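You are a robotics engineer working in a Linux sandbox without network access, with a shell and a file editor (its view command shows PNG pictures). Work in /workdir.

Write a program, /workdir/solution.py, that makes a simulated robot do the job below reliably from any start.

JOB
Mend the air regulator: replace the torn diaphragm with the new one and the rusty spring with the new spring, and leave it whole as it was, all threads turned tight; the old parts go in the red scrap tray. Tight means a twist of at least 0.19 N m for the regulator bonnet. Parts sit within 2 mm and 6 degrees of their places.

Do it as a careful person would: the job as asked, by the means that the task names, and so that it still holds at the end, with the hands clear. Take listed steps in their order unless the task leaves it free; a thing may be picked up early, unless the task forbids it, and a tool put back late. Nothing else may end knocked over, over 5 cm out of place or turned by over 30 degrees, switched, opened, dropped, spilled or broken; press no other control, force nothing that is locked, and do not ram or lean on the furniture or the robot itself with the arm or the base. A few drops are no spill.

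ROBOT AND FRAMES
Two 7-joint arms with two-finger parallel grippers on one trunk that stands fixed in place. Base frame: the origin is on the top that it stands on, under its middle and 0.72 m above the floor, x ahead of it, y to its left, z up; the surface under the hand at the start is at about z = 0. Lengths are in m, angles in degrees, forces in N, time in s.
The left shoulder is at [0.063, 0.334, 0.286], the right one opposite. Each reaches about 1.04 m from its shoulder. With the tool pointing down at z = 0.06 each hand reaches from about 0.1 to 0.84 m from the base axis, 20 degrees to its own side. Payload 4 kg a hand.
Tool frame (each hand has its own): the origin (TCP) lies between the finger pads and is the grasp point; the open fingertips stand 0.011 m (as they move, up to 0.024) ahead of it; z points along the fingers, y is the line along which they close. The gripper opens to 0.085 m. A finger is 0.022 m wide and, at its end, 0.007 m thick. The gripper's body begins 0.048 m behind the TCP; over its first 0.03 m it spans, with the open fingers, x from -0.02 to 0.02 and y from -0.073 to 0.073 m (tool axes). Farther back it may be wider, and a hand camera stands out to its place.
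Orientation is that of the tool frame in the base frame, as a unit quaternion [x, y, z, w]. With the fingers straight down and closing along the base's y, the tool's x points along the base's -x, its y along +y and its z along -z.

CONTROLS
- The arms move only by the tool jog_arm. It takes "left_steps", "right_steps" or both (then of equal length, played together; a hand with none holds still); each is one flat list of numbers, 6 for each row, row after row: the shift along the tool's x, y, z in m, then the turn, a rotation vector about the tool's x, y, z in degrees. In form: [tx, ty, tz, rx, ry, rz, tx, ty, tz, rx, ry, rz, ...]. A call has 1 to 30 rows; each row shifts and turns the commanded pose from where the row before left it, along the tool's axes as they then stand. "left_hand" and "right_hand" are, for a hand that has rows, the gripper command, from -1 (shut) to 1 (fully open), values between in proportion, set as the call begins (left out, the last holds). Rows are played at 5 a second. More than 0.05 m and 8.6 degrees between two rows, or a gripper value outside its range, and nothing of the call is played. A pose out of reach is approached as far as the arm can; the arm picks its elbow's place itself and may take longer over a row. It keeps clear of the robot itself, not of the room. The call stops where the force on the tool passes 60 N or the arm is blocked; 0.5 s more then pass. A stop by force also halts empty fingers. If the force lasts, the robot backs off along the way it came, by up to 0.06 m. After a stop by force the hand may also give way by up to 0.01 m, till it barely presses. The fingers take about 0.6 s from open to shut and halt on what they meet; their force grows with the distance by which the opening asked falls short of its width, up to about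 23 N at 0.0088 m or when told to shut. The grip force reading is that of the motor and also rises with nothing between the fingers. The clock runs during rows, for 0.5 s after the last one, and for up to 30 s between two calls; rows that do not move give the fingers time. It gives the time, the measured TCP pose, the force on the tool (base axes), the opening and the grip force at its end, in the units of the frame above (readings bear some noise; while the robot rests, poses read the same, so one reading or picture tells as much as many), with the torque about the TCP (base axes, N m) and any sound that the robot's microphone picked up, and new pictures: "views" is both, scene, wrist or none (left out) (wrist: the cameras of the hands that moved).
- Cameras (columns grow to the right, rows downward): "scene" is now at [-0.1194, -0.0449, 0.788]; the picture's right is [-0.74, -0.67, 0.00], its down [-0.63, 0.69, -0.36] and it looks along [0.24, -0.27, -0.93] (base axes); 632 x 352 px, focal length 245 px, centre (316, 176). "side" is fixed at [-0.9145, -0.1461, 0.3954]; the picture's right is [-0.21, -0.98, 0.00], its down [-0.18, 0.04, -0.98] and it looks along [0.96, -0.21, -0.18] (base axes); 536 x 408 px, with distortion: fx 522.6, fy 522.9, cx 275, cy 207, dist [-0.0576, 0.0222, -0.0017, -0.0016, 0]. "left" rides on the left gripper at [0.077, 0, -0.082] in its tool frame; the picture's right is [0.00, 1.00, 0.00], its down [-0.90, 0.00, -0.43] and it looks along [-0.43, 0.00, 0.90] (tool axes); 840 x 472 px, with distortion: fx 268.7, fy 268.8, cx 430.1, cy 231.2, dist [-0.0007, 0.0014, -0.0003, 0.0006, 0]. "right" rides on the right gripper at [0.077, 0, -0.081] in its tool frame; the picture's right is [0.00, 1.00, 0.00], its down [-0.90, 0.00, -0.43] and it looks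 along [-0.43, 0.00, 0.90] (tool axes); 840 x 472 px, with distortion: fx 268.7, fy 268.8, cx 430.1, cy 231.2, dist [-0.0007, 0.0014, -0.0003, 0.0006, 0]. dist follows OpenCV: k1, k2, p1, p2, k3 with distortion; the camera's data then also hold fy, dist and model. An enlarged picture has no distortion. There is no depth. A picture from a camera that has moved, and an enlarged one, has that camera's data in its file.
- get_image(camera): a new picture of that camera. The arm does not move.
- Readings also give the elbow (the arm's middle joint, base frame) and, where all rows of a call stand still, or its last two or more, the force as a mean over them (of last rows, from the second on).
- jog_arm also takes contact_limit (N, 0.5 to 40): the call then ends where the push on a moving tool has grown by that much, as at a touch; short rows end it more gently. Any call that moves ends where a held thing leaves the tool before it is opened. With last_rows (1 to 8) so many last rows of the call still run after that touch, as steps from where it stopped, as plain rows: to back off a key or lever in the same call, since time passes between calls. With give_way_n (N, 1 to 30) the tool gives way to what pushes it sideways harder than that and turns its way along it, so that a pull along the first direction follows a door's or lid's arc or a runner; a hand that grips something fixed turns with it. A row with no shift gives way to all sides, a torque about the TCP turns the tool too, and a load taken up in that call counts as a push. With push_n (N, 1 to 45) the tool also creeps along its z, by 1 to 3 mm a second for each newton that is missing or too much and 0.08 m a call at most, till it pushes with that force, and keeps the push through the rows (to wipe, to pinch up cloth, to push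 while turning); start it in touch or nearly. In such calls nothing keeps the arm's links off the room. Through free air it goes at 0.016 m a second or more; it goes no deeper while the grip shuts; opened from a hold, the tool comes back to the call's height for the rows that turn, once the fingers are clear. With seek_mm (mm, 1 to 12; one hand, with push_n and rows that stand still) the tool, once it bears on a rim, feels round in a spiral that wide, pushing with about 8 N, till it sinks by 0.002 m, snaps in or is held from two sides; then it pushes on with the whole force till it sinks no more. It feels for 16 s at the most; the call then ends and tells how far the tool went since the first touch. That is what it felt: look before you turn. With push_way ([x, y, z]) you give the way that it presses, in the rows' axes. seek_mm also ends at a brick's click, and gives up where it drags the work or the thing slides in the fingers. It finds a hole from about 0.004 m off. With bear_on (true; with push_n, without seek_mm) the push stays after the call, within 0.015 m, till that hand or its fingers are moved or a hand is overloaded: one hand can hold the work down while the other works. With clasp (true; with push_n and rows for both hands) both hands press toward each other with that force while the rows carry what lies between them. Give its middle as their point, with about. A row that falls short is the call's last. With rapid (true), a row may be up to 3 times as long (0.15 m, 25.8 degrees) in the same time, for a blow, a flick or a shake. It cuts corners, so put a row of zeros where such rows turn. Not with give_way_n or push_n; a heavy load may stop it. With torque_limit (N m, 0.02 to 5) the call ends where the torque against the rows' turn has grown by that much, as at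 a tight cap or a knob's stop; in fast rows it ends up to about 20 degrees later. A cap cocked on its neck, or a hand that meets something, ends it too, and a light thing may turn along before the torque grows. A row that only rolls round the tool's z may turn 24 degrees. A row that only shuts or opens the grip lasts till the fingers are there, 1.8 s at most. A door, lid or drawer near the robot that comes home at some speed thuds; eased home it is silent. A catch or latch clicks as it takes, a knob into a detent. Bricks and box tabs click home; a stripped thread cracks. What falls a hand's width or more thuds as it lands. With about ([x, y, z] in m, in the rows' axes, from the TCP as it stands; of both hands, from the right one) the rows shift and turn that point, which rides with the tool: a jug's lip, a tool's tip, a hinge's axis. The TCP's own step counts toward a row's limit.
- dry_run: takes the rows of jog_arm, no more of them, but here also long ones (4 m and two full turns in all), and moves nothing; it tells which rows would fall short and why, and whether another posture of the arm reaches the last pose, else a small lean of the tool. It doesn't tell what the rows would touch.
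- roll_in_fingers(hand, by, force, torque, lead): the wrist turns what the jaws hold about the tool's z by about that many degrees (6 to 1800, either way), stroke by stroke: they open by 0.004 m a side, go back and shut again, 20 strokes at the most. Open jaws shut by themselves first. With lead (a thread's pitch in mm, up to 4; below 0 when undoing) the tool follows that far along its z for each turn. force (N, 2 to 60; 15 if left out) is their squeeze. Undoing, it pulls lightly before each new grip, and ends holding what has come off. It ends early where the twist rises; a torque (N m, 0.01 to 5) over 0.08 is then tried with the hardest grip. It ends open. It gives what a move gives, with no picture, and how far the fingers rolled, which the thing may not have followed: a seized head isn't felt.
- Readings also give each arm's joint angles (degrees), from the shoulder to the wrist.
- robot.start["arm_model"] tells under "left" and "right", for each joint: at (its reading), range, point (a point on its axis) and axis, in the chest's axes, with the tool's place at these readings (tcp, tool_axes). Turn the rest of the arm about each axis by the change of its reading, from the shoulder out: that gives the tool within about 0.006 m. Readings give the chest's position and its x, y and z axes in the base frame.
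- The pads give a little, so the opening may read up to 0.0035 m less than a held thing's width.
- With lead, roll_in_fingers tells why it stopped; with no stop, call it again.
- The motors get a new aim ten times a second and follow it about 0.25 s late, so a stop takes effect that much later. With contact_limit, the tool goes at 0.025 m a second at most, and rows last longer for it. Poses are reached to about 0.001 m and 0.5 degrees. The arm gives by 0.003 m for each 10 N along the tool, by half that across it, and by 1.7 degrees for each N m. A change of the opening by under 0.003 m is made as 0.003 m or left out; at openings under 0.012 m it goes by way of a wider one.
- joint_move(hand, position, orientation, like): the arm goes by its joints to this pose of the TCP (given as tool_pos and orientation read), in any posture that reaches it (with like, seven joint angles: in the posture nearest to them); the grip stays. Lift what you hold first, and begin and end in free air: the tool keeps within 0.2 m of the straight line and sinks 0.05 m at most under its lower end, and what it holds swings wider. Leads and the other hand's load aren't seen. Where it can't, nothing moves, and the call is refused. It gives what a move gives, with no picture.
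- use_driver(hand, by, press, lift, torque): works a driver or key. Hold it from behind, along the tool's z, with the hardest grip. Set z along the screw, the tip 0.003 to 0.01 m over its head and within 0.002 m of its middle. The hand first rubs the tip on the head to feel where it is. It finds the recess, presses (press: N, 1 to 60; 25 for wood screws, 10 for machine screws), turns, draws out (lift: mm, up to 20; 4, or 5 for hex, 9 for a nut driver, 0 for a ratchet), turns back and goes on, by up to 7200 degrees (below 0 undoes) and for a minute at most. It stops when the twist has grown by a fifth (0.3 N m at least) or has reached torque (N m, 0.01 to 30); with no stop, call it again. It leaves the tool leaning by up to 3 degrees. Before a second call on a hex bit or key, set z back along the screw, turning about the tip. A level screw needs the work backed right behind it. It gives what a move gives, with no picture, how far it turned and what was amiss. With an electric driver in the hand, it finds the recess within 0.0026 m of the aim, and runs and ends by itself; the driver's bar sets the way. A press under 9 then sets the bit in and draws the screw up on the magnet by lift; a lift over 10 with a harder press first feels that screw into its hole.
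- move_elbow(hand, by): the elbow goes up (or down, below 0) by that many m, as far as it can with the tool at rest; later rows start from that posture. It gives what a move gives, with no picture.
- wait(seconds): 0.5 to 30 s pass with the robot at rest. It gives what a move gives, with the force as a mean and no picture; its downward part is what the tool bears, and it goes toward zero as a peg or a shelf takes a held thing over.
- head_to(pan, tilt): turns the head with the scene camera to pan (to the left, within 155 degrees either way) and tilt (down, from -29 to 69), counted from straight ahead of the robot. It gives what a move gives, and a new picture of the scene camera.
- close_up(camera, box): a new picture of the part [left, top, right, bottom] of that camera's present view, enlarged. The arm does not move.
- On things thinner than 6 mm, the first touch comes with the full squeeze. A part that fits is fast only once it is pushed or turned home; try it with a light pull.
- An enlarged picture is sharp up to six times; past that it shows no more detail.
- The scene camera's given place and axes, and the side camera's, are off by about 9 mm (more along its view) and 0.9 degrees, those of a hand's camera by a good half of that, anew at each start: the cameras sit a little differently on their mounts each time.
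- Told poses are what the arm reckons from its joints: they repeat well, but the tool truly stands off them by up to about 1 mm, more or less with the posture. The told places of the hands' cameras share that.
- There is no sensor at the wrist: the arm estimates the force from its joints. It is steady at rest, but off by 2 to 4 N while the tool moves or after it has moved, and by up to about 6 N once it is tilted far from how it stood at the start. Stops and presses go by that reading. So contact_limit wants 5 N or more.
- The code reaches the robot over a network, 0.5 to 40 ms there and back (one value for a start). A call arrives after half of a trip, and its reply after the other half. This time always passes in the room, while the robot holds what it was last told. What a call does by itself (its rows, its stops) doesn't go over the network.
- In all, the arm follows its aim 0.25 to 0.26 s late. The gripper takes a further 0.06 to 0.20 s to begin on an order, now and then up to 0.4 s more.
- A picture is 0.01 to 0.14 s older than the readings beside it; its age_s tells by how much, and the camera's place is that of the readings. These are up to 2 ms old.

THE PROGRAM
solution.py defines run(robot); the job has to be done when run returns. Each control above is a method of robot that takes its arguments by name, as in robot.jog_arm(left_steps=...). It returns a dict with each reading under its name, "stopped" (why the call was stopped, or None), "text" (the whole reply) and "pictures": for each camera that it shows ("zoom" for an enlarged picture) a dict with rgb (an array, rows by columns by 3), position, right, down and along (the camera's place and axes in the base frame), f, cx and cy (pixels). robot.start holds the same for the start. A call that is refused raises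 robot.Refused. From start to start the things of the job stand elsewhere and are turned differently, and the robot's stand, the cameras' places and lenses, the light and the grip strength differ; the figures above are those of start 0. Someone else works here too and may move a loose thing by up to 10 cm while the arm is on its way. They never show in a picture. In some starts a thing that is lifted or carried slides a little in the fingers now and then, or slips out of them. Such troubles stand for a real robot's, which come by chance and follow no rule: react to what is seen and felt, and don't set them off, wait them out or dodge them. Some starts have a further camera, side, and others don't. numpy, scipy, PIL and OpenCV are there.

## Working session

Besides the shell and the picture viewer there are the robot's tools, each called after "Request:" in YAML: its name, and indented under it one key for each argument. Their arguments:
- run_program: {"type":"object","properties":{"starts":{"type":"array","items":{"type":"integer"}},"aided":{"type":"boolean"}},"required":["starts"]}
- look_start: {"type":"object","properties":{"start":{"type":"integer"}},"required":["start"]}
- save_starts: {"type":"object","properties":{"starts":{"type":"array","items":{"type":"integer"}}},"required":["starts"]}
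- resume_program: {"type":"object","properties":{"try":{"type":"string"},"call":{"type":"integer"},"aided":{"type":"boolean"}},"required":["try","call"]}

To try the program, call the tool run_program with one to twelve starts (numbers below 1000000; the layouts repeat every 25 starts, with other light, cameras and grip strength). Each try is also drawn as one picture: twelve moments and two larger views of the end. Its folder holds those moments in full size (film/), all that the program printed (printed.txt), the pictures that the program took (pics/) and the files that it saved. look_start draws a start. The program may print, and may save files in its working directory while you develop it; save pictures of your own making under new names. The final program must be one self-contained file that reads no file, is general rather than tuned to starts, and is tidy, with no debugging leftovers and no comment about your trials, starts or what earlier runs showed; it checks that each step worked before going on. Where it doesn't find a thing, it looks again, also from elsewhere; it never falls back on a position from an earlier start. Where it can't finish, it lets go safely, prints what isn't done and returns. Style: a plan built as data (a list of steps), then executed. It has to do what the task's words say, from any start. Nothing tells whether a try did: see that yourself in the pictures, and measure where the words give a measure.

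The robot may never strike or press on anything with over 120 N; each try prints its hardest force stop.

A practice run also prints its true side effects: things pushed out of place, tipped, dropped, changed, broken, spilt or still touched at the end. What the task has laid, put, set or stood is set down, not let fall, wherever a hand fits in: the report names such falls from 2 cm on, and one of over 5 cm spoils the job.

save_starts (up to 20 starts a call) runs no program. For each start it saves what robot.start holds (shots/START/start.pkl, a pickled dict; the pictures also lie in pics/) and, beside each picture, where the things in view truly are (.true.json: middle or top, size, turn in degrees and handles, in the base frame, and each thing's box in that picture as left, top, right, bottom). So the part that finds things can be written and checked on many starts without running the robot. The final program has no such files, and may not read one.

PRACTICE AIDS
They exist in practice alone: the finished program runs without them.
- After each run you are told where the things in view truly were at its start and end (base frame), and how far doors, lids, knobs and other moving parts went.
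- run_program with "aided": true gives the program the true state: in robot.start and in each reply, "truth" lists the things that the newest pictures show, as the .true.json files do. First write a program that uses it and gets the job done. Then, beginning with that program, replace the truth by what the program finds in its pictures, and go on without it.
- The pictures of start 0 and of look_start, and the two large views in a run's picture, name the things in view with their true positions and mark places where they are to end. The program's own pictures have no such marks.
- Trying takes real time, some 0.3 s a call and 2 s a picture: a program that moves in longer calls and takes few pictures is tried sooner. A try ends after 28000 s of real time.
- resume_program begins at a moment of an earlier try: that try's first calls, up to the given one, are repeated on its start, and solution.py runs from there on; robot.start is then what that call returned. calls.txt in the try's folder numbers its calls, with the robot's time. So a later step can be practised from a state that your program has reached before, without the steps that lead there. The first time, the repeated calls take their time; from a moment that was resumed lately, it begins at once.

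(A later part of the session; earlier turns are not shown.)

View /workdir/runs/023_start31/film.png

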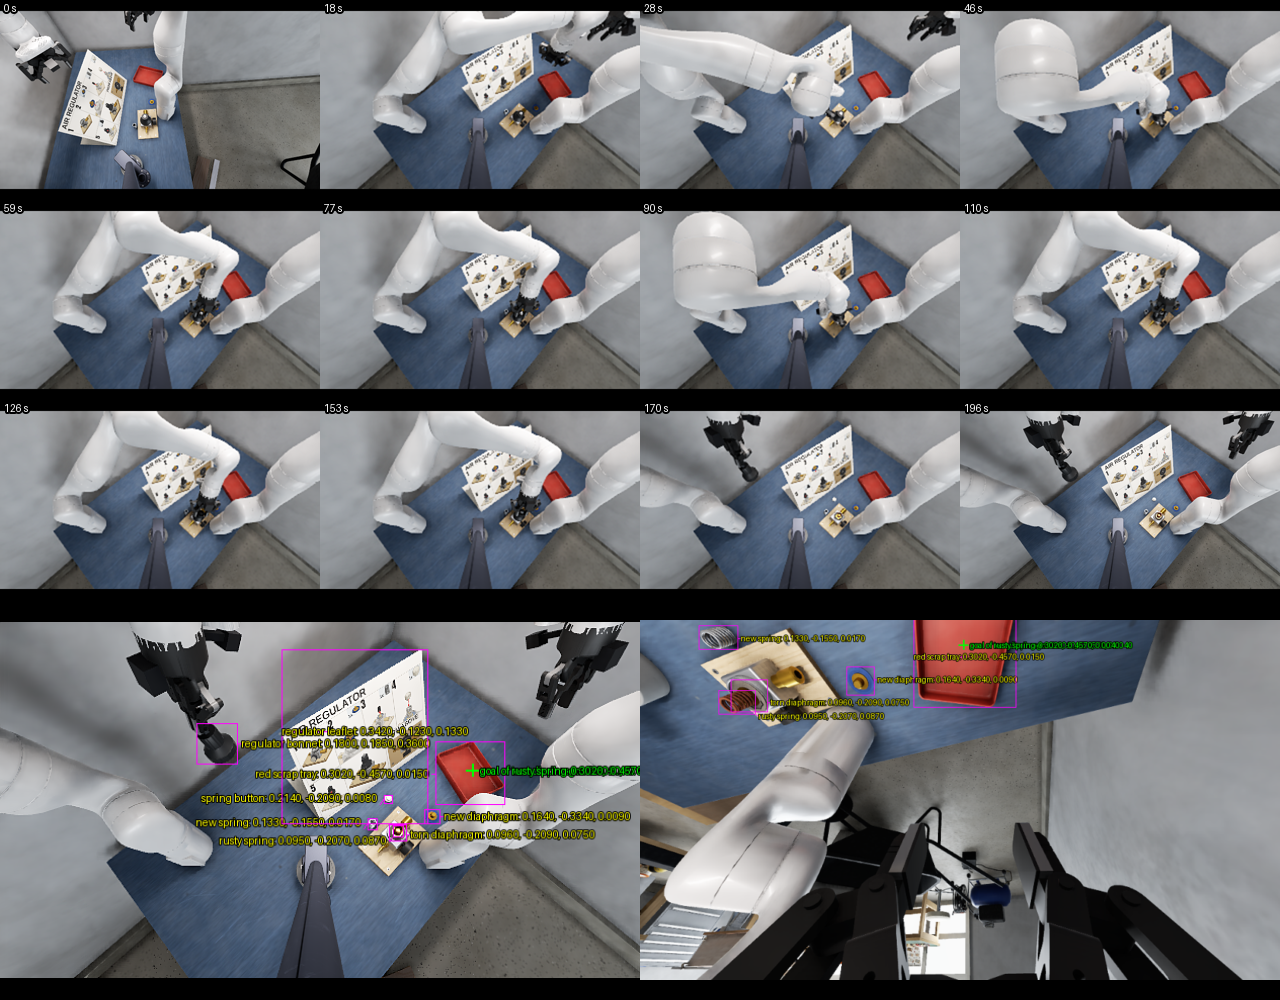

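```bash
cd /workdir && wc -l src/*.py && cat src/00_head.py src/10_kin.py src/20_parts.py
```

```text
   33 src/00_head.py
  254 src/10_kin.py
  133 src/20_parts.py
  198 src/30_sight.py
   66 src/40_survey.py
  258 src/50_arm.py
  386 src/60_job.py
 1328 total
"""Mend the air regulator: swap its torn diaphragm and rusty spring for the new ones.

The head camera maps the bench. Each hand camera is calibrated on its own fingers and then measures
parts and seats by their outlines. Every move is first rehearsed on a ball model of the robot.
Lengths are in metres, angles in degrees unless they are rotation vectors.
"""
from dataclasses import dataclass
from functools import cached_property
from typing import Callable, NamedTuple

import cv2
import numpy as np
from scipy.sparse.csgraph import dijkstra
from scipy.spatial import ConvexHull
from scipy.spatial.distance import cdist
from scipy.spatial.transform import Rotation

FULL_OPENING = 0.085
TRAY_SIZE = (0.13, 0.17, 0.03)
TRAY_FLOOR = 0.004
LEAFLET_SIZE = (0.42, 0.153, 0.263)
BOARD_SIZE = (0.17, 0.11, 0.012)
THREAD_PITCH = 0.0015
STROKE = 96
APPROACH_GAP = 0.01
SWING_SPEED = 19.0
BARRED = 1000.0


class Trouble(Exception):
    """A step went wrong; it may be tried again after a fresh look."""


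# --------------------------------------------------------------------------- geometry

UP = np.array([0.0, 0.0, 1.0])


def vec(x, y, z=0.0):
    return np.stack(np.broadcast_arrays(x, y, z), -1).astype(float)


def at_height(point, z):
    return vec(point[..., 0], point[..., 1], z)


def norm(v):
    return np.linalg.norm(v, axis=-1)


def unit(v):
    return v / (norm(v)[..., None] + 1e-12)


def grid(*axes):
    return np.stack(np.meshgrid(*axes, indexing="ij"), -1).reshape(-1, len(axes))


def wrap(degrees):
    return (degrees + 180.0) % 360.0 - 180.0


def turn(rotvec):
    """Rotation matrices of rotation vectors (radians), for any leading shape."""
    return Rotation.from_rotvec(rotvec.reshape(-1, 3)).as_matrix().reshape(rotvec.shape + (3,))


def about_y(degrees):
    return turn(vec(0, np.radians(degrees), 0))


def about_z(degrees):
    return turn(vec(0, 0, np.radians(degrees)))


def apply(rot, points):
    return points @ rot.T if rot.ndim == 2 else (rot @ points[..., None])[..., 0]


def nearest_turn(rot, axis):
    """The rotation nearest to rot whose z lies along an axis."""
    hinge = np.cross(rot[:, 2], axis)
    return turn(unit(hinge) * np.arctan2(norm(hinge), rot[:, 2] @ axis)) @ rot


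class Pose(NamedTuple):
    pos: np.ndarray
    rot: np.ndarray = np.eye(3)

    def outer(self, points):
        return self.pos + apply(self.rot, points)

    def inner(self, points):
        return apply(self.rot.swapaxes(-1, -2), points - self.pos)

    def then(self, other):
        return Pose(self.outer(other.pos), self.rot @ other.rot)

    def inverse(self):
        return Pose(self.inner(np.zeros(3)), self.rot.swapaxes(-1, -2))

    def raised(self, height):
        return Pose(self.pos + UP * height, self.rot)

    def spun(self, degrees):
        """Turned about its own z."""
        return self.then(Pose(np.zeros(np.shape(degrees) + (3,)), about_z(degrees)))

    def at(self, index):
        return Pose(self.pos[index], self.rot[index])

    def changed(self, change):
        """Shifted and turned along its own axes by six numbers."""
        return self.then(Pose(change[..., :3], turn(change[..., 3:])))


def tool_frame(yaw, tilt):
    """Fingers down, camera side towards the bearing yaw, wrist leaning to that side by tilt."""
    return about_z(yaw) @ about_y(tilt) @ np.diag([1.0, -1.0, -1.0])


def yaw_of(pose):
    """The yaw of a tool frame."""
    return np.degrees(np.arctan2(pose.rot[0, 1], -pose.rot[1, 1]))


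def outside(*excess):
    """Distance to a solid from the excesses along its perpendicular directions."""
    excess = np.stack(excess)
    return np.sqrt((np.maximum(excess, 0) ** 2).sum(0)) + np.minimum(excess.max(0), 0)


def box_distance(p, length, width, height):
    return outside(abs(p[..., 0]) - length / 2, abs(p[..., 1]) - width / 2, p[..., 2] - height)


def depth_inside(hull, points):
    """How far points lie within a convex polygon on the bench's level."""
    return -(points[..., :2] @ hull.equations[:, :2].T + hull.equations[:, 2]).max(-1)


def circle(radius, z, count):
    angles = np.linspace(0, 2 * np.pi, count, endpoint=False).reshape((-1,) + (1,) * np.ndim(radius))
    return vec(radius * np.cos(angles), radius * np.sin(angles), z)


def rectangle(length, width, z, grow=0.0):
    """Points along the sides of a level rectangle about the origin."""
    corners = vec(np.array([-1, 1, 1, -1]) * (length / 2 + grow), np.array([-1, -1, 1, 1]) * (width / 2 + grow), z)
    return np.linspace(corners, np.roll(corners, 1, 0), 12, endpoint=False).reshape(-1, 3)


def behind_solid(eye, points, encloses, step=0.001):
    """Which points have a solid, given by a test for its inside, on their line of sight."""
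    steps = np.minimum(np.arange(1, 100) * step, norm(eye - points)[:, None])
    return encloses(points[:, None] + unit(eye - points)[:, None] * steps[..., None]).any(1)


def balls_along(start, end, count, radius):
    return np.column_stack([np.linspace(start, end, count), np.full(count, radius)])


def behind_balls(eye, points, balls):
    """Which points have one of the balls [x, y, z, radius] on their line of sight."""
    rays, centres = points - eye, balls[:, :3] - eye
    along = np.clip(unit(rays) @ centres.T, 0, norm(rays)[:, None])
    nearest = norm(centres) ** 2 - 2 * along * (unit(rays) @ centres.T) + along ** 2
    return ((nearest < balls[:, 3] ** 2) & (norm(centres) > balls[:, 3] + 0.01)).any(1)


# --------------------------------------------------------------------------- the robot's body

MAST = np.vstack([balls_along(vec(0, 0, 0.02), vec(0, 0, 0.04), 2, 0.049),
                  balls_along(vec(-0.062, 0, 0.095), vec(0, 0, 0.07), 2, 0.036),
                  balls_along(vec(-0.04, -0.015, 0.098), vec(0.067, -0.015, 0.098), 9, 0.014),
                  balls_along(vec(-0.04, 0.015, 0.098), vec(0.067, 0.015, 0.098), 9, 0.014),
                  balls_along(vec(0, 0, 0.11), vec(-0.15, 0, 0.7), 28, 0.021),
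                  balls_along(vec(-0.16, 0, 0.79), vec(-0.11, 0, 0.79), 2, 0.07)])
FINGER_BALLS = 12


def tip_reach(opening):
    """How far the fingertips stand ahead of the TCP at this opening."""
    return np.sqrt(0.057 ** 2 - (opening / 2 - 0.0058) ** 2) - 0.0329


def finger_distance(p, opening):
    back, out = tip_reach(opening) - p[..., 2], abs(p[..., 1]) - opening / 2
    return outside(abs(p[..., 0]) - 0.012, -out - 0.0005, out - np.interp(back, (0.004, 0.03), (0.008, 0.03)), -back - 0.0005)


def hand_balls(opening):
    """Balls [x, y, z, radius] in the tool frame that cover the hand; the fingers come last."""
    y, tip = opening / 2, tip_reach(opening)
    body = [(0, -0.022, -0.07, 0.026), (0, 0.022, -0.07, 0.026), (0, 0, -0.12, 0.042),
            (0.085, 0, -0.098, 0.022), (0.056, 0, -0.116, 0.012), (-0.042, 0, -0.097, 0.021),
            (-0.042, 0, -0.115, 0.021)] + [(0.056, side, -0.148, 0.023) for side in (-0.03, 0, 0.03)]
    links = [balls_along(vec(0, s * (y + 0.024), tip - 0.044), vec(0, s * 0.056, -0.073), 4, 0.016) for s in (-1, 1)]
    fingers = grid((-0.005, 0.005), (-y - 0.006, y + 0.006), tip - np.array([0.006, 0.018, 0.03]), [0.0075])
    return np.vstack([body, *links, fingers])


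class Chain:
    """Kinematics of one arm; any number of postures go at once."""

    def __init__(self, start, hand):
        model = start["arm_model"][hand]
        chest = Pose(np.array(start["chest position"]), np.array(start["chest axes"]).T)
        self.rest = np.array(model["at"], float)
        self.limits = np.array(model["range"], float)
        self.points = chest.outer(np.array(model["point"]))
        self.axes = unit(apply(chest.rot, np.array(model["axis"])))
        self.tool = Pose(chest.outer(np.array(model["tcp"])),
                         Rotation.from_matrix(chest.rot @ np.array(model["tool_axes"]).T).as_matrix())
        self.shoulder = at_height(self.points[0], self.points[1, 2])
        self.sense = np.sign(self.axes[0, 2])
        shoulder, elbow, wrist = self.points[[1, 3, 5]]
        self.bones = norm(elbow - shoulder), norm(wrist - elbow), norm(self.tool.pos - wrist)
        foot = at_height(self.shoulder, 0.025)
        hinges = [balls_along(self.points[i] - self.axes[i] * half, self.points[i] + self.axes[i] * half, 2, radius)
                  for i, half, radius in ((1, 0.016, 0.052), (3, 0.022, 0.052), (5, 0.018, 0.042))]
        links = {0: [balls_along(foot, foot + UP * 0.21, 7, 0.049), balls_along(foot - vec(0.028, 0), foot + vec(-0.028, 0, 0.035), 2, 0.047)],
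                 1: [hinges[0]],
                 2: [balls_along(shoulder, elbow, 10, 0.052)[1:-1], hinges[1]],
                 4: [balls_along(elbow, wrist, 8, 0.048)[1:-1], hinges[2]],
                 6: [balls_along(wrist, self.tool.pos, 9, 0.04)[1:5]]}
        self.body = np.vstack([balls for link in links.values() for balls in link])
        self.link = np.concatenate([np.full(len(balls), i) for i, link in links.items() for balls in link])

    def _links(self, q):
        rot, shift = [np.broadcast_to(np.eye(3), q.shape[:-1] + (3, 3))], [np.zeros(q.shape[:-1] + (3,))]
        turns = turn(np.radians(q - self.rest)[..., None] * self.axes)
        for i, point in enumerate(self.points):
            shift.append(shift[-1] + apply(rot[-1], point - turns[..., i, :, :] @ point))
            rot.append(rot[-1] @ turns[..., i, :, :])
        return np.stack(shift, -2), np.stack(rot, -3)

    def pose(self, q):
        shifts, rots = self._links(q)
        return Pose(shifts[..., 7, :], rots[..., 7, :, :]).then(self.tool)

    def step(self, q, goal, free=np.ones(7)):
        """The postures after the least change of the free joints towards tool poses, and the errors before."""
        shifts, rots = self._links(q)
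        here = Pose(shifts[:, 7], rots[:, 7]).then(self.tool)
        axes = apply(rots[:, :7], self.axes)
        levers = here.pos[:, None] - apply(rots[:, :7], self.points) - shifts[:, :7]
        jac = np.concatenate([np.cross(axes, levers), axes], -1) * free[:, None]
        error = np.hstack([goal.pos - here.pos, Rotation.from_matrix(goal.rot @ here.rot.swapaxes(1, 2)).as_rotvec()])
        pull = np.linalg.solve(jac.swapaxes(1, 2) @ jac + 1e-5 * np.eye(6), error[..., None])
        return q + np.clip(np.degrees(jac @ pull)[..., 0], -30, 30), norm(error)

    def posture(self, goal):
        """Elbow-up joint angles for tool poses, and which of the poses are truly reached."""
        upper, fore, hand = self.bones
        to_wrist = goal.pos - goal.rot[:, :, 2] * hand - self.shoulder
        bearing = np.degrees(np.arctan2(to_wrist[:, 1], to_wrist[:, 0]))
        span = np.clip(norm(to_wrist), 0.2, upper + fore - 0.002)
        elbow = np.degrees(np.arccos((span ** 2 - upper ** 2 - fore ** 2) / (2 * upper * fore)))
        shoulder = np.degrees(np.arctan2(norm(to_wrist[:, :2]), to_wrist[:, 2])
                              - np.arccos((span ** 2 + upper ** 2 - fore ** 2) / (2 * span * upper)))
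        bend = (about_z(bearing) @ about_y(shoulder + elbow)).swapaxes(1, 2) @ goal.rot @ about_z(180)
        roll = np.degrees(np.arctan2(bend[:, 1, 2], bend[:, 0, 2]))
        pitch = np.degrees(np.arccos(np.clip(bend[:, 2, 2], -1, 1)))
        twist = np.degrees(np.arctan2(bend[:, 2, 1], -bend[:, 2, 0]))
        flip = abs(roll) > 90
        q = np.column_stack([self.sense * bearing, shoulder, 0 * bearing, elbow, -self.sense * (roll + 180 * flip),
                             np.where(flip, -pitch, pitch), -self.sense * (twist + 180 * flip)])
        for _ in range(4):
            q, error = self.step(q, goal, np.array([1.0, 1, 0, 1, 1, 1, 1]))
        return wrap(q), error < 1e-3

    def spare_angle(self, q):
        """Degrees left before a joint nears its limit or the elbow straightens."""
        spare = np.minimum(q - self.limits[:, 0], self.limits[:, 1] - q) - [10, 5, 10, 2, 10, 5, 12]
        return np.minimum(spare.min(-1), q[..., 3] - 14)

    def balls(self, q, in_tool):
        """The arm's balls from its foot outward, followed by those given in the tool frame."""
        shifts, rots = self._links(q)
        link = np.r_[self.link, np.full(len(in_tool), 7)]
        at_rest = np.vstack([self.body[:, :3], self.tool.outer(in_tool[:, :3])])
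        centres = apply(rots[..., link, :, :], at_rest) + shifts[..., link, :]
        radii = np.broadcast_to(np.r_[self.body[:, 3], in_tool[:, 3]][:, None], centres.shape[:-1] + (1,))
        return np.concatenate([centres, radii], -1)


# --------------------------------------------------------------------------- the things

@dataclass(frozen=True, eq=False)
class Shape:
    """A turned part. Its frame has the origin in the middle of its foot and z along its axis."""
    profile: tuple      # corners (radius, height) from the foot up
    width: float        # between the fingers when held
    tip: float          # the fingers reach down to this height on it
    pinch: float        # the middle of the pads crosses its axis at this height
    seat: float         # height of its foot in the regulator
    entry: float        # this far above its seat it can first touch something
    hover: float = 0.05
    spins = (0.0,)

    @cached_property
    def radius(self):
        return max(r for r, _ in self.profile)

    @cached_property
    def height(self):
        return max(z for _, z in self.profile)

    def grasp(self, tilt):
        """The tool's pose in the part's frame when it holds the part at a tilt."""
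        rot = tool_frame(0, tilt)
        past_axis = (self.pinch - self.tip - 0.011 * abs(rot[2, 0])) / -rot[2, 2]
        return Pose(UP * self.pinch + rot[:, 2] * (past_axis - tip_reach(self.width)), rot)

    def encloses(self, p):
        radius, z = norm(p[..., :2]) + 0.0002, p[..., 2]
        return sum(((low <= z) != (high <= z)) & (radius < first + (z - low) * (second - first) / (high - low))
                   for (first, low), (second, high) in zip(self.profile, self.profile[1:]) if low != high) % 2 == 1

    def bounds(self, slack):
        return circle(np.full(2, self.radius + slack), np.array([-slack, self.height + slack]), 12).reshape(-1, 3)

    def edges(self, eye):
        """Points and directions of the rims and flanks that are seen from the eye."""
        radii, heights = np.transpose(self.profile)
        rims = circle(radii, heights, 48)
        points, tangents = [rims.reshape(-1, 3)], [unit(np.cross(UP, rims)).reshape(-1, 3)]
        for (radius, low), (above, high) in zip(self.profile, self.profile[1:]):
            if radius == above < norm(eye[:2]):
                flanks = np.arctan2(eye[1], eye[0]) + np.arccos(radius / norm(eye[:2])) * np.array([[-1], [1]])
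                points.append(vec(radius * np.cos(flanks), radius * np.sin(flanks),
                                  np.arange(min(low, high) + 0.001, max(low, high), 0.002)).reshape(-1, 3))
                tangents.append(UP + 0 * points[-1])
        points, tangents = np.vstack(points), np.vstack(tangents)
        seen = ~behind_solid(eye, points, self.encloses)
        return points[seen], tangents[seen]


class Coil(Shape):
    """A spring of seven turns of wire. The end turns are traced more densely, as the others look all alike."""
    spins = tuple(range(0, 360, 45))

    def edges(self, eye):
        wire, turns = 0.00153, np.interp(np.arange(331), (0, 60, 240, 330), (0, 1, 6, 7))
        angles, radius = 2 * np.pi * turns, self.radius - wire
        middle = vec(radius * np.cos(angles), radius * np.sin(angles),
                     np.interp(turns, (0, 1, 6, 7), (0.0017, 0.0042, self.height - 0.0042, self.height - 0.0017)))
        tangents = unit(np.gradient(middle, axis=0))
        aside = unit(np.cross(tangents, middle - eye)) * wire
        points, tangents = np.vstack([middle + aside, middle - aside]), np.vstack([tangents, tangents])
        seen = ~behind_balls(eye, points, np.column_stack([middle, np.full(len(middle), 0.93 * wire)]))
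        return points[seen], tangents[seen]


@dataclass(frozen=True, eq=False)
class Part:
    name: str
    shape: Shape
    margin = 0.002

    def distance(self, p):
        return outside(norm(p[..., :2]) - self.shape.radius, p[..., 2] - self.shape.height, -p[..., 2])


@dataclass(frozen=True, eq=False)
class Fixture:
    """A larger thing that stays where it is: its solid, the room to leave it, and the outline it is known by."""
    name: str
    distance: Callable
    margin: float
    outline: Callable


def tray_distance(p):
    length, width, _ = TRAY_SIZE
    return outside(box_distance(p, *TRAY_SIZE), np.minimum(length / 2 - abs(p[..., 0]), width / 2 - abs(p[..., 1])) - 0.005)


def regulator_distance(p):
    """The board, the block, its fittings, and the gauge, which lies towards y."""
    boxes = ((0, BOARD_SIZE), (-0.006, (0.056, 0.056, 0.056)), (-0.006, (0.142, 0.024, 0.047)), (0.03, (0.042, 0.05, 0.054)))
    return np.min([box_distance(p - vec(0, y), *size) for y, size in boxes], axis=0)


def leaflet_distance(p):
    length, depth, height = LEAFLET_SIZE
    face = (p[..., 2] * depth - (p[..., 1] + depth / 2) * height) / np.hypot(depth, height)
    return outside(abs(p[..., 0]) - length / 2, np.maximum(face, outside(p[..., 1] - depth / 2 - 0.042, p[..., 2] - height)))


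def leaflet_outline(grow):
    length, depth, height = LEAFLET_SIZE
    return apply(turn(vec(np.arctan2(height, depth), 0)), rectangle(length, np.hypot(depth, height), 0, grow)) + UP * height / 2


TRAY = Fixture("red scrap tray", tray_distance, 0.002, lambda grow: rectangle(*TRAY_SIZE, grow))
REGULATOR = Fixture("regulator", regulator_distance, 0.002, lambda grow: rectangle(*BOARD_SIZE, grow))
LEAFLET = Fixture("leaflet", leaflet_distance, 0.015, leaflet_outline)


def millimetres(*corners):
    return tuple((radius / 1000, height / 1000) for radius, height in corners)


DIAPHRAGM = Shape(millimetres((21.8, 0), (22, 2), (17.5, 3), (13, 2), (13, 4), (7, 4), (7, 16.5), (5.5, 18)),
                  width=0.014, tip=0.0065, pinch=0.022, seat=0.063, entry=0.006)
SPRING = Coil(millimetres((10.8, 0), (10.8, 34)), width=0.0216, tip=0.014, pinch=0.03, seat=0.067, entry=0.015)

NECK = Part("regulator's neck", Shape(millimetres((25.1, 0), (25.1, 11), (24.3, 12), (22.9, 12), (22.4, 11), (22.4, 7), (4, 7), (4, 4)),
                                      0, 0, 0, seat=0.056, entry=0))
TORN_DIAPHRAGM = Part("torn diaphragm", DIAPHRAGM)
NEW_DIAPHRAGM = Part("new diaphragm", DIAPHRAGM)
RUSTY_SPRING = Part("rusty spring", SPRING)
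NEW_SPRING = Part("new spring", SPRING)
BUTTON = Part("spring button", Shape(millimetres((7.2, 0.5), (7.2, 6), (11.1, 6), (11.1, 14.5), (9, 16), (2.5, 16)),
                                     width=0.0221, tip=0.007, pinch=0.018, seat=0.095, entry=0.007))
BONNET = Part("regulator bonnet", Shape(millimetres((28.7, 0), (28.7, 14), (17.3, 27.5), (17.3, 58), (16, 60), (7, 60), (7, 65), (4, 65),
                                                    (4, 73), (3, 74)),
                                        width=0.0343, tip=0.033, pinch=0.05, seat=0.057, entry=0.012, hover=0.068))
```

```bash
cd /workdir && cat src/50_arm.py
```

```text
# --------------------------------------------------------------------------- the arms

class Arm:
    """One arm with its hand and camera. `aim` is the commanded pose, `pose` the measured one."""

    def __init__(self, robot, hand):
        self.robot, self.hand = robot, hand
        self.chain = Chain(robot.start, hand)
        self.note(robot.start)
        self.home, self.aim = self.q, self.pose
        self.lens = robot.start["pictures"][hand]
        self.camera = self.pose.inverse().then(told_pose(self.lens))
        self.held = self.grasp = None

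    def note(self, reply):
        position, orientation, angles, self.width, force, torque = (reply[f"{self.hand}_{name}"] for name in (
            "tool_pos", "orientation", "joint angles", "width", "wrist_force", "wrist_torque"))
        self.pose = Pose(np.array(position), Rotation.from_quat(orientation).as_matrix())
        self.q, self.force, self.torque = np.array(angles), np.array(force), np.array(torque)
        return reply["stopped"]

    def in_tool(self):
        """The balls of the hand and of what it holds."""
        balls = hand_balls(self.width)
        if self.held:
            foot = self.grasp.inner(circle(self.held.shape.radius - 0.003, 0.006, 10))
            balls = np.vstack([balls, np.column_stack([foot, np.full(10, 0.008)])])
        return balls

    def balls(self, q):
        return self.chain.balls(q, self.in_tool())

    def follow(self, path, count, **limits):
        """Plays a path, a function from 0..1 to poses, in so many rows; tells whether something stopped the tool."""
        rows = []
        for goal in zip(*path(np.linspace(0, 1, count + 1)[1:])):
            way = self.aim.inverse().then(Pose(*goal))
            row = np.r_[way.pos.round(4), Rotation.from_matrix(way.rot).as_rotvec(degrees=True).round(2)]
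            self.aim = self.aim.changed(np.r_[row[:3], np.radians(row[3:])])
            rows += row.tolist()
        stopped = self.note(self.robot.jog_arm(**{f"{self.hand}_steps": rows}, **limits))
        if stopped and "contact_limit" not in limits:
            self.aim = self.pose
        elif stopped:
            poses = path(np.linspace(0, 1, 500))
            self.aim = poses.at((norm(poses.pos - self.pose.pos) + 0.03 * norm(poses.rot - self.pose.rot).sum(1)).argmin())
        if norm(self.aim.pos - self.pose.pos) > 0.008:
            self.aim = self.pose
            raise Trouble(f"the {self.hand} arm did not follow")
        return bool(stopped)

    def glide(self, goal, step=0.01, **limits):
        start = self.aim
        shift, rotvec = goal.pos - start.pos, Rotation.from_matrix(start.rot.T @ goal.rot).as_rotvec()
        count = int(np.clip(np.ceil(max(norm(shift) / step, norm(rotvec) / 0.1)), 1, 30))
        return self.follow(lambda t: Pose(start.pos + shift * t[:, None], start.rot @ turn(rotvec * t[:, None])), count, **limits)

    def twist(self, axis, degrees, rise=0.0, step=8.0, **limits):
        """Turns the tool about an upright axis, anticlockwise as seen from above."""
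        start = Pose(self.aim.pos - axis, self.aim.rot)
        return self.follow(lambda t: Pose(axis + UP * rise * t[:, None], about_z(degrees * t)).then(start),
                           int(np.clip(np.ceil(abs(degrees) / step), 1, 30)), **limits)

    def swing(self, q, goal=None):
        """By the joints to a posture, or to the pose that this posture stands for."""
        self.aim = goal or self.chain.pose(q)
        if self.note(self.robot.joint_move(hand=self.hand, position=self.aim.pos.tolist(), like=q.tolist(),
                                           orientation=Rotation.from_matrix(self.aim.rot).as_quat().tolist())):
            self.aim = self.pose
            raise Trouble(f"the {self.hand} arm was stopped on its way")

    def open_to(self, width):
        self.note(self.robot.jog_arm(**{f"{self.hand}_steps": [0] * 6, f"{self.hand}_hand": 2 * width / FULL_OPENING - 1}))

    def settle(self):
        self.note(self.robot.wait(seconds=0.5))

    def load(self):
        """The pose of the part that the hand holds."""
        return self.pose.then(self.grasp.inverse())

    def holds(self, part):
        return abs(self.width - part.shape.width) < 0.003

    def hides(self, eye, points):
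        return behind_solid(self.pose.inner(eye), self.pose.inner(points), lambda p: finger_distance(p, self.width) < 0)

    def view(self, pose):
        return View(self.lens, pose.then(self.camera))

    def glance(self):
        return Picture(self.robot.get_image(camera=self.hand)["pictures"][self.hand], self.pose.then(self.camera))

    def close_up(self, points):
        box = self.view(self.pose).box_around(points)
        return Picture(self.robot.close_up(camera=self.hand, box=box)["pictures"]["zoom"], self.pose.then(self.camera))

    def calibrate(self):
        """Learns from the look of its own fingers how the camera truly sits on the hand."""
        self.open_to(0.05)
        self.settle()
        edges, spread = finger_edges(self.width), spread_of([0.005, 0.005, 0.007], (0.35, 0.35), 0.35)
        picture = self.close_up(self.pose.outer(grid((-0.02, 0.025), (-0.05, 0.05), (-0.03, 0.035))))
        change, support = fit_edges(picture, edges, self.pose, spread, 30000)
        self.camera = Pose(np.zeros(3)).changed(change).inverse().then(self.camera)
        return support


class Station(NamedTuple):
    """A way for an arm to reach a part. The spot is turned to the hand's side, the posture hovers over it,
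    and down there the hand is free to turn by the sweep."""
    mark: float
    arm: Arm
    spot: Pose
    grasp: Pose
    posture: np.ndarray
    sweep: float


class Room:
    """Where everything has been seen to stand, and which moves that leaves free."""

    def __init__(self, arms):
        self.arms, self.places = arms, {}
        self.bench = self.walls = None
        balls = np.vstack([arm.balls(arm.q) for arm in arms])
        self.known_free = balls[:, :3] + circle(balls[:, 3] + 0.04, 0, 8)

    def bound(self, bench):
        """The arms are kept over the bench and within the space that they took up at the start."""
        self.bench = ConvexHull(bench[:, :2])
        self.walls = ConvexHull(np.vstack([bench, *self.known_free])[:, :2])

    def robot_balls(self):
        return np.vstack([MAST] + [arm.balls(arm.q) for arm in self.arms])

    def distance(self, points, ignore=()):
        """How far points lie outside the room left for the things."""
        return np.min([points[..., 2] * 0 + 1] + [thing.distance(pose.inner(points)) - thing.margin
                                                  for thing, pose in self.places.items() if thing not in ignore], axis=0)

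    def spare(self, arm, q, in_tool, ignore=()):
        """For each posture and moving ball, its distance from anything it must not touch; the other arm is at home."""
        balls = arm.chain.balls(q, in_tool)
        link = np.r_[arm.chain.link, np.full(len(in_tool), 7)]
        centres, radii = balls[:, link > 1, :3], balls[0, link > 1, 3]
        robot = np.vstack([MAST] + [other.balls(other.home) for other in self.arms if other is not arm])
        to_robot = (cdist(centres.reshape(-1, 3), robot[:, :3]) - robot[:, 3]).min(1).reshape(centres.shape[:2])
        own = balls[:, None, link < 3]
        to_own = np.where(link[link > 1, None] > link[link < 3] + 2, norm(centres[:, :, None] - own[..., :3]) - own[..., 3], 1)
        return np.min([np.minimum(to_robot, to_own.min(2)) - 0.01, centres[..., 2], depth_inside(self.walls, centres),
                       self.distance(centres, ignore)], axis=0) - radii

    def station(self, arm, shape, spots, grasp, ignore, turning=False, costs=(0.0,)):
        """The best way to bring a grasp down on one of the spots; it is free if its mark is above zero."""
        which, yaws, sweeps = grid(np.arange(len(spots)), np.arange(0, 360, 10), (STROKE, -STROKE) if turning else [0]).T
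        spots = Pose(*map(np.array, zip(*spots))).at(which).spun(yaws)
        postures, reached = arm.chain.posture(spots.then(grasp).raised(shape.hover))
        marks = np.where(reached, np.minimum(arm.chain.spare_angle(postures) / 15, 1), -9)
        in_tool, q = hand_balls(shape.width + APPROACH_GAP), postures.copy()
        for height, turned in [(shape.hover, 0), (shape.hover / 2, 0), (0, 0)] + [(0, i / 8) for i in range(1, 9) if turning]:
            free = np.flatnonzero(marks > 0)
            if len(free):
                goal = spots.at(free).spun(turned * sweeps[free]).then(grasp).raised(height)
                for _ in range(3):
                    q[free], error = arm.chain.step(q[free], goal)
                spare = self.spare(arm, q[free], in_tool, ignore)
                spare[:, -FINGER_BALLS:] *= 5
                marks[free] = np.min([marks[free], spare.min(1) / 0.02, arm.chain.spare_angle(q[free]) / 15, 2 - error / 1e-3], axis=0)
        marks = np.where(marks > 0, marks * np.exp(-np.take(costs, which) - abs(postures - arm.q).max(1) / 1000), marks)
        best = marks.argmax()
        return Station(marks[best], arm, spots.at(best), grasp, postures[best], sweeps[best])

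    def lookouts(self, arm, middle, count):
        """Free postures with the hand well above the bench around a point."""
        x, y, z, yaw, tilt = np.random.default_rng(0).uniform((-0.25, -0.3, 0.16, 0, -35), (0.3, 0.3, 0.45, 360, 35), (count, 5)).T
        q, reached = arm.chain.posture(Pose(vec(x + middle[0], y + middle[1], z), tool_frame(yaw, tilt)))
        q = q[reached & (arm.chain.spare_angle(q) > 0)]
        return q[self.spare(arm, q, arm.in_tool()).min(1) > 0.025]

    def lookout(self, points, weights, ignore):
        """The arm and posture whose camera sees most of the points, and how well it sees each."""
        options = []
        for arm in self.arms:
            other = np.vstack([MAST] + [other.balls(other.home) for other in self.arms if other is not arm])
            postures = np.vstack([arm.q, self.lookouts(arm, np.average(points, 0, weights), 300)])
            for q, pose, balls in zip(postures, zip(*arm.chain.pose(postures)), arm.balls(postures)):
                view = arm.view(Pose(*pose))
                eye = view.camera.pos
                quality = (view.shows(points, 30) * np.clip((unit(eye - points)[:, 2] - 0.55) / 0.3, 0, 1)
                           * np.clip((0.6 - norm(eye - points)) / 0.2, 0, 1))
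                if quality @ weights > 0.3 * max([mark for mark, *_ in options], default=0):
                    seen = np.flatnonzero(quality)
                    quality[seen] *= ~(behind_balls(eye, points[seen], np.vstack([other, balls]))
                                       | behind_solid(eye, points[seen], lambda p: self.distance(p[:, ::3], ignore) < 0, 0.004))
                    options.append((quality @ weights * (1 if (q == arm.q).all() else 0.9 - abs(q - arm.q).max() / 2000), arm, q, quality))
        return max(options, key=lambda option: option[0])[1:]

    def choose_homes(self):
        """Gives each arm a posture to wait in, far from where the other one has to reach."""
        for arm, other in (self.arms, self.arms[::-1]):
            goals = np.array([at_height(pose.pos, 0) for thing, pose in self.places.items() if thing is not LEAFLET])
            work = np.vstack([*np.linspace(goals, goals + 0.45 * UP, 6), *np.linspace(goals + 0.45 * UP, other.chain.shoulder, 6)])
            postures = np.vstack([arm.home, self.lookouts(arm, arm.chain.shoulder + vec(0.25, 0), 1500)])
            centres = arm.balls(postures)[:, np.count_nonzero(arm.chain.link < 2):, :3]
            gaps = cdist(centres.reshape(-1, 3), work).min(1).reshape(len(postures), -1)
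            crowding = np.exp(-gaps / 0.08).sum(1) + np.exp(-self.spare(arm, postures, arm.in_tool()).min(1) / 0.04) * 5
            arm.home = postures[(crowding + abs(postures - arm.q).max(1) / 300).argmin()]

    def toll(self, arm, start, end, least):
        """What a swing costs beyond its time: much if it is barred, a little where it passes close to things."""
        q = np.linspace(start, end, int(abs(end - start)[:6].max() + abs(end - start)[6] / 4) + 2)
        if self.spare(arm, q[::8], arm.in_tool()).min() < least:
            return BARRED
        spare, tool = self.spare(arm, q, arm.in_tool()).min(1), arm.chain.pose(q).pos
        strays = norm(tool - np.linspace(tool[0], tool[-1], len(q))).max() > 0.15 or tool[:, 2].min() < tool[[0, -1], 2].min() - 0.035
        return BARRED if strays or spare.min() < least else 30 * np.maximum(0.025 - spare, 0).sum()

    def route(self, arm, goal):
        """The postures through which the arm swings to a goal, quickly and with room to spare."""
        ends = lifted = np.array([arm.q, goal])
        poses = arm.chain.pose(ends)
        near = [*(ends + np.random.default_rng(0).normal(size=(40, 1, 7)) * [8, 8, 5, 10, 15, 15, 25])]
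        for height in np.arange(0.04, 0.21, 0.04):
            for _ in range(3):
                lifted, _ = arm.chain.step(lifted, poses.raised(height))
            near.append(lifted)
        near = np.vstack(near)
        near = near[(arm.chain.spare_angle(near) > -3) & (self.spare(arm, near, arm.in_tool()).min(1) > 0.005)]
        nodes = np.vstack([ends, near, self.lookouts(arm, poses.pos.mean(0), 500)])
        least = min(self.spare(arm, ends, arm.in_tool()).min() - 0.001, 0.002)
        costs, checked, best = cdist(nodes, nodes, "chebyshev") / SWING_SPEED + 1.5, {}, (BARRED, None)
        for count in range(2000):
            lengths, before = dijkstra(costs, indices=0, return_predecessors=True)
            if lengths[1] >= best[0] * (1 - count / 400 * (best[0] < BARRED)):
                break
            path = [1]
            while path[0]:
                path.insert(0, before[path[0]])
            legs = list(zip(path, path[1:]))
            for leg in set(legs) - checked.keys():
                checked[leg] = self.toll(arm, *nodes[[*leg]], least)
                costs[leg] += checked[leg]
            best = min(best, (sum(costs[leg] for leg in legs), nodes[path[1:]]), key=lambda route: route[0])
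        if best[0] >= BARRED:
            raise Trouble(f"the {arm.hand} arm has no free way")
        return best[1]

    def travel(self, arm, posture, pose=None):
        """Sends the other arm home and this one to a posture."""
        for mover, goal, goal_pose in [(other, other.home, None) for other in self.arms if other is not arm] + [(arm, posture, pose)]:
            if abs(mover.q - goal).max() > 2 or goal_pose:
                *between, last = self.route(mover, goal)
                for q in between:
                    mover.swing(q)
                mover.swing(last, goal_pose)
```

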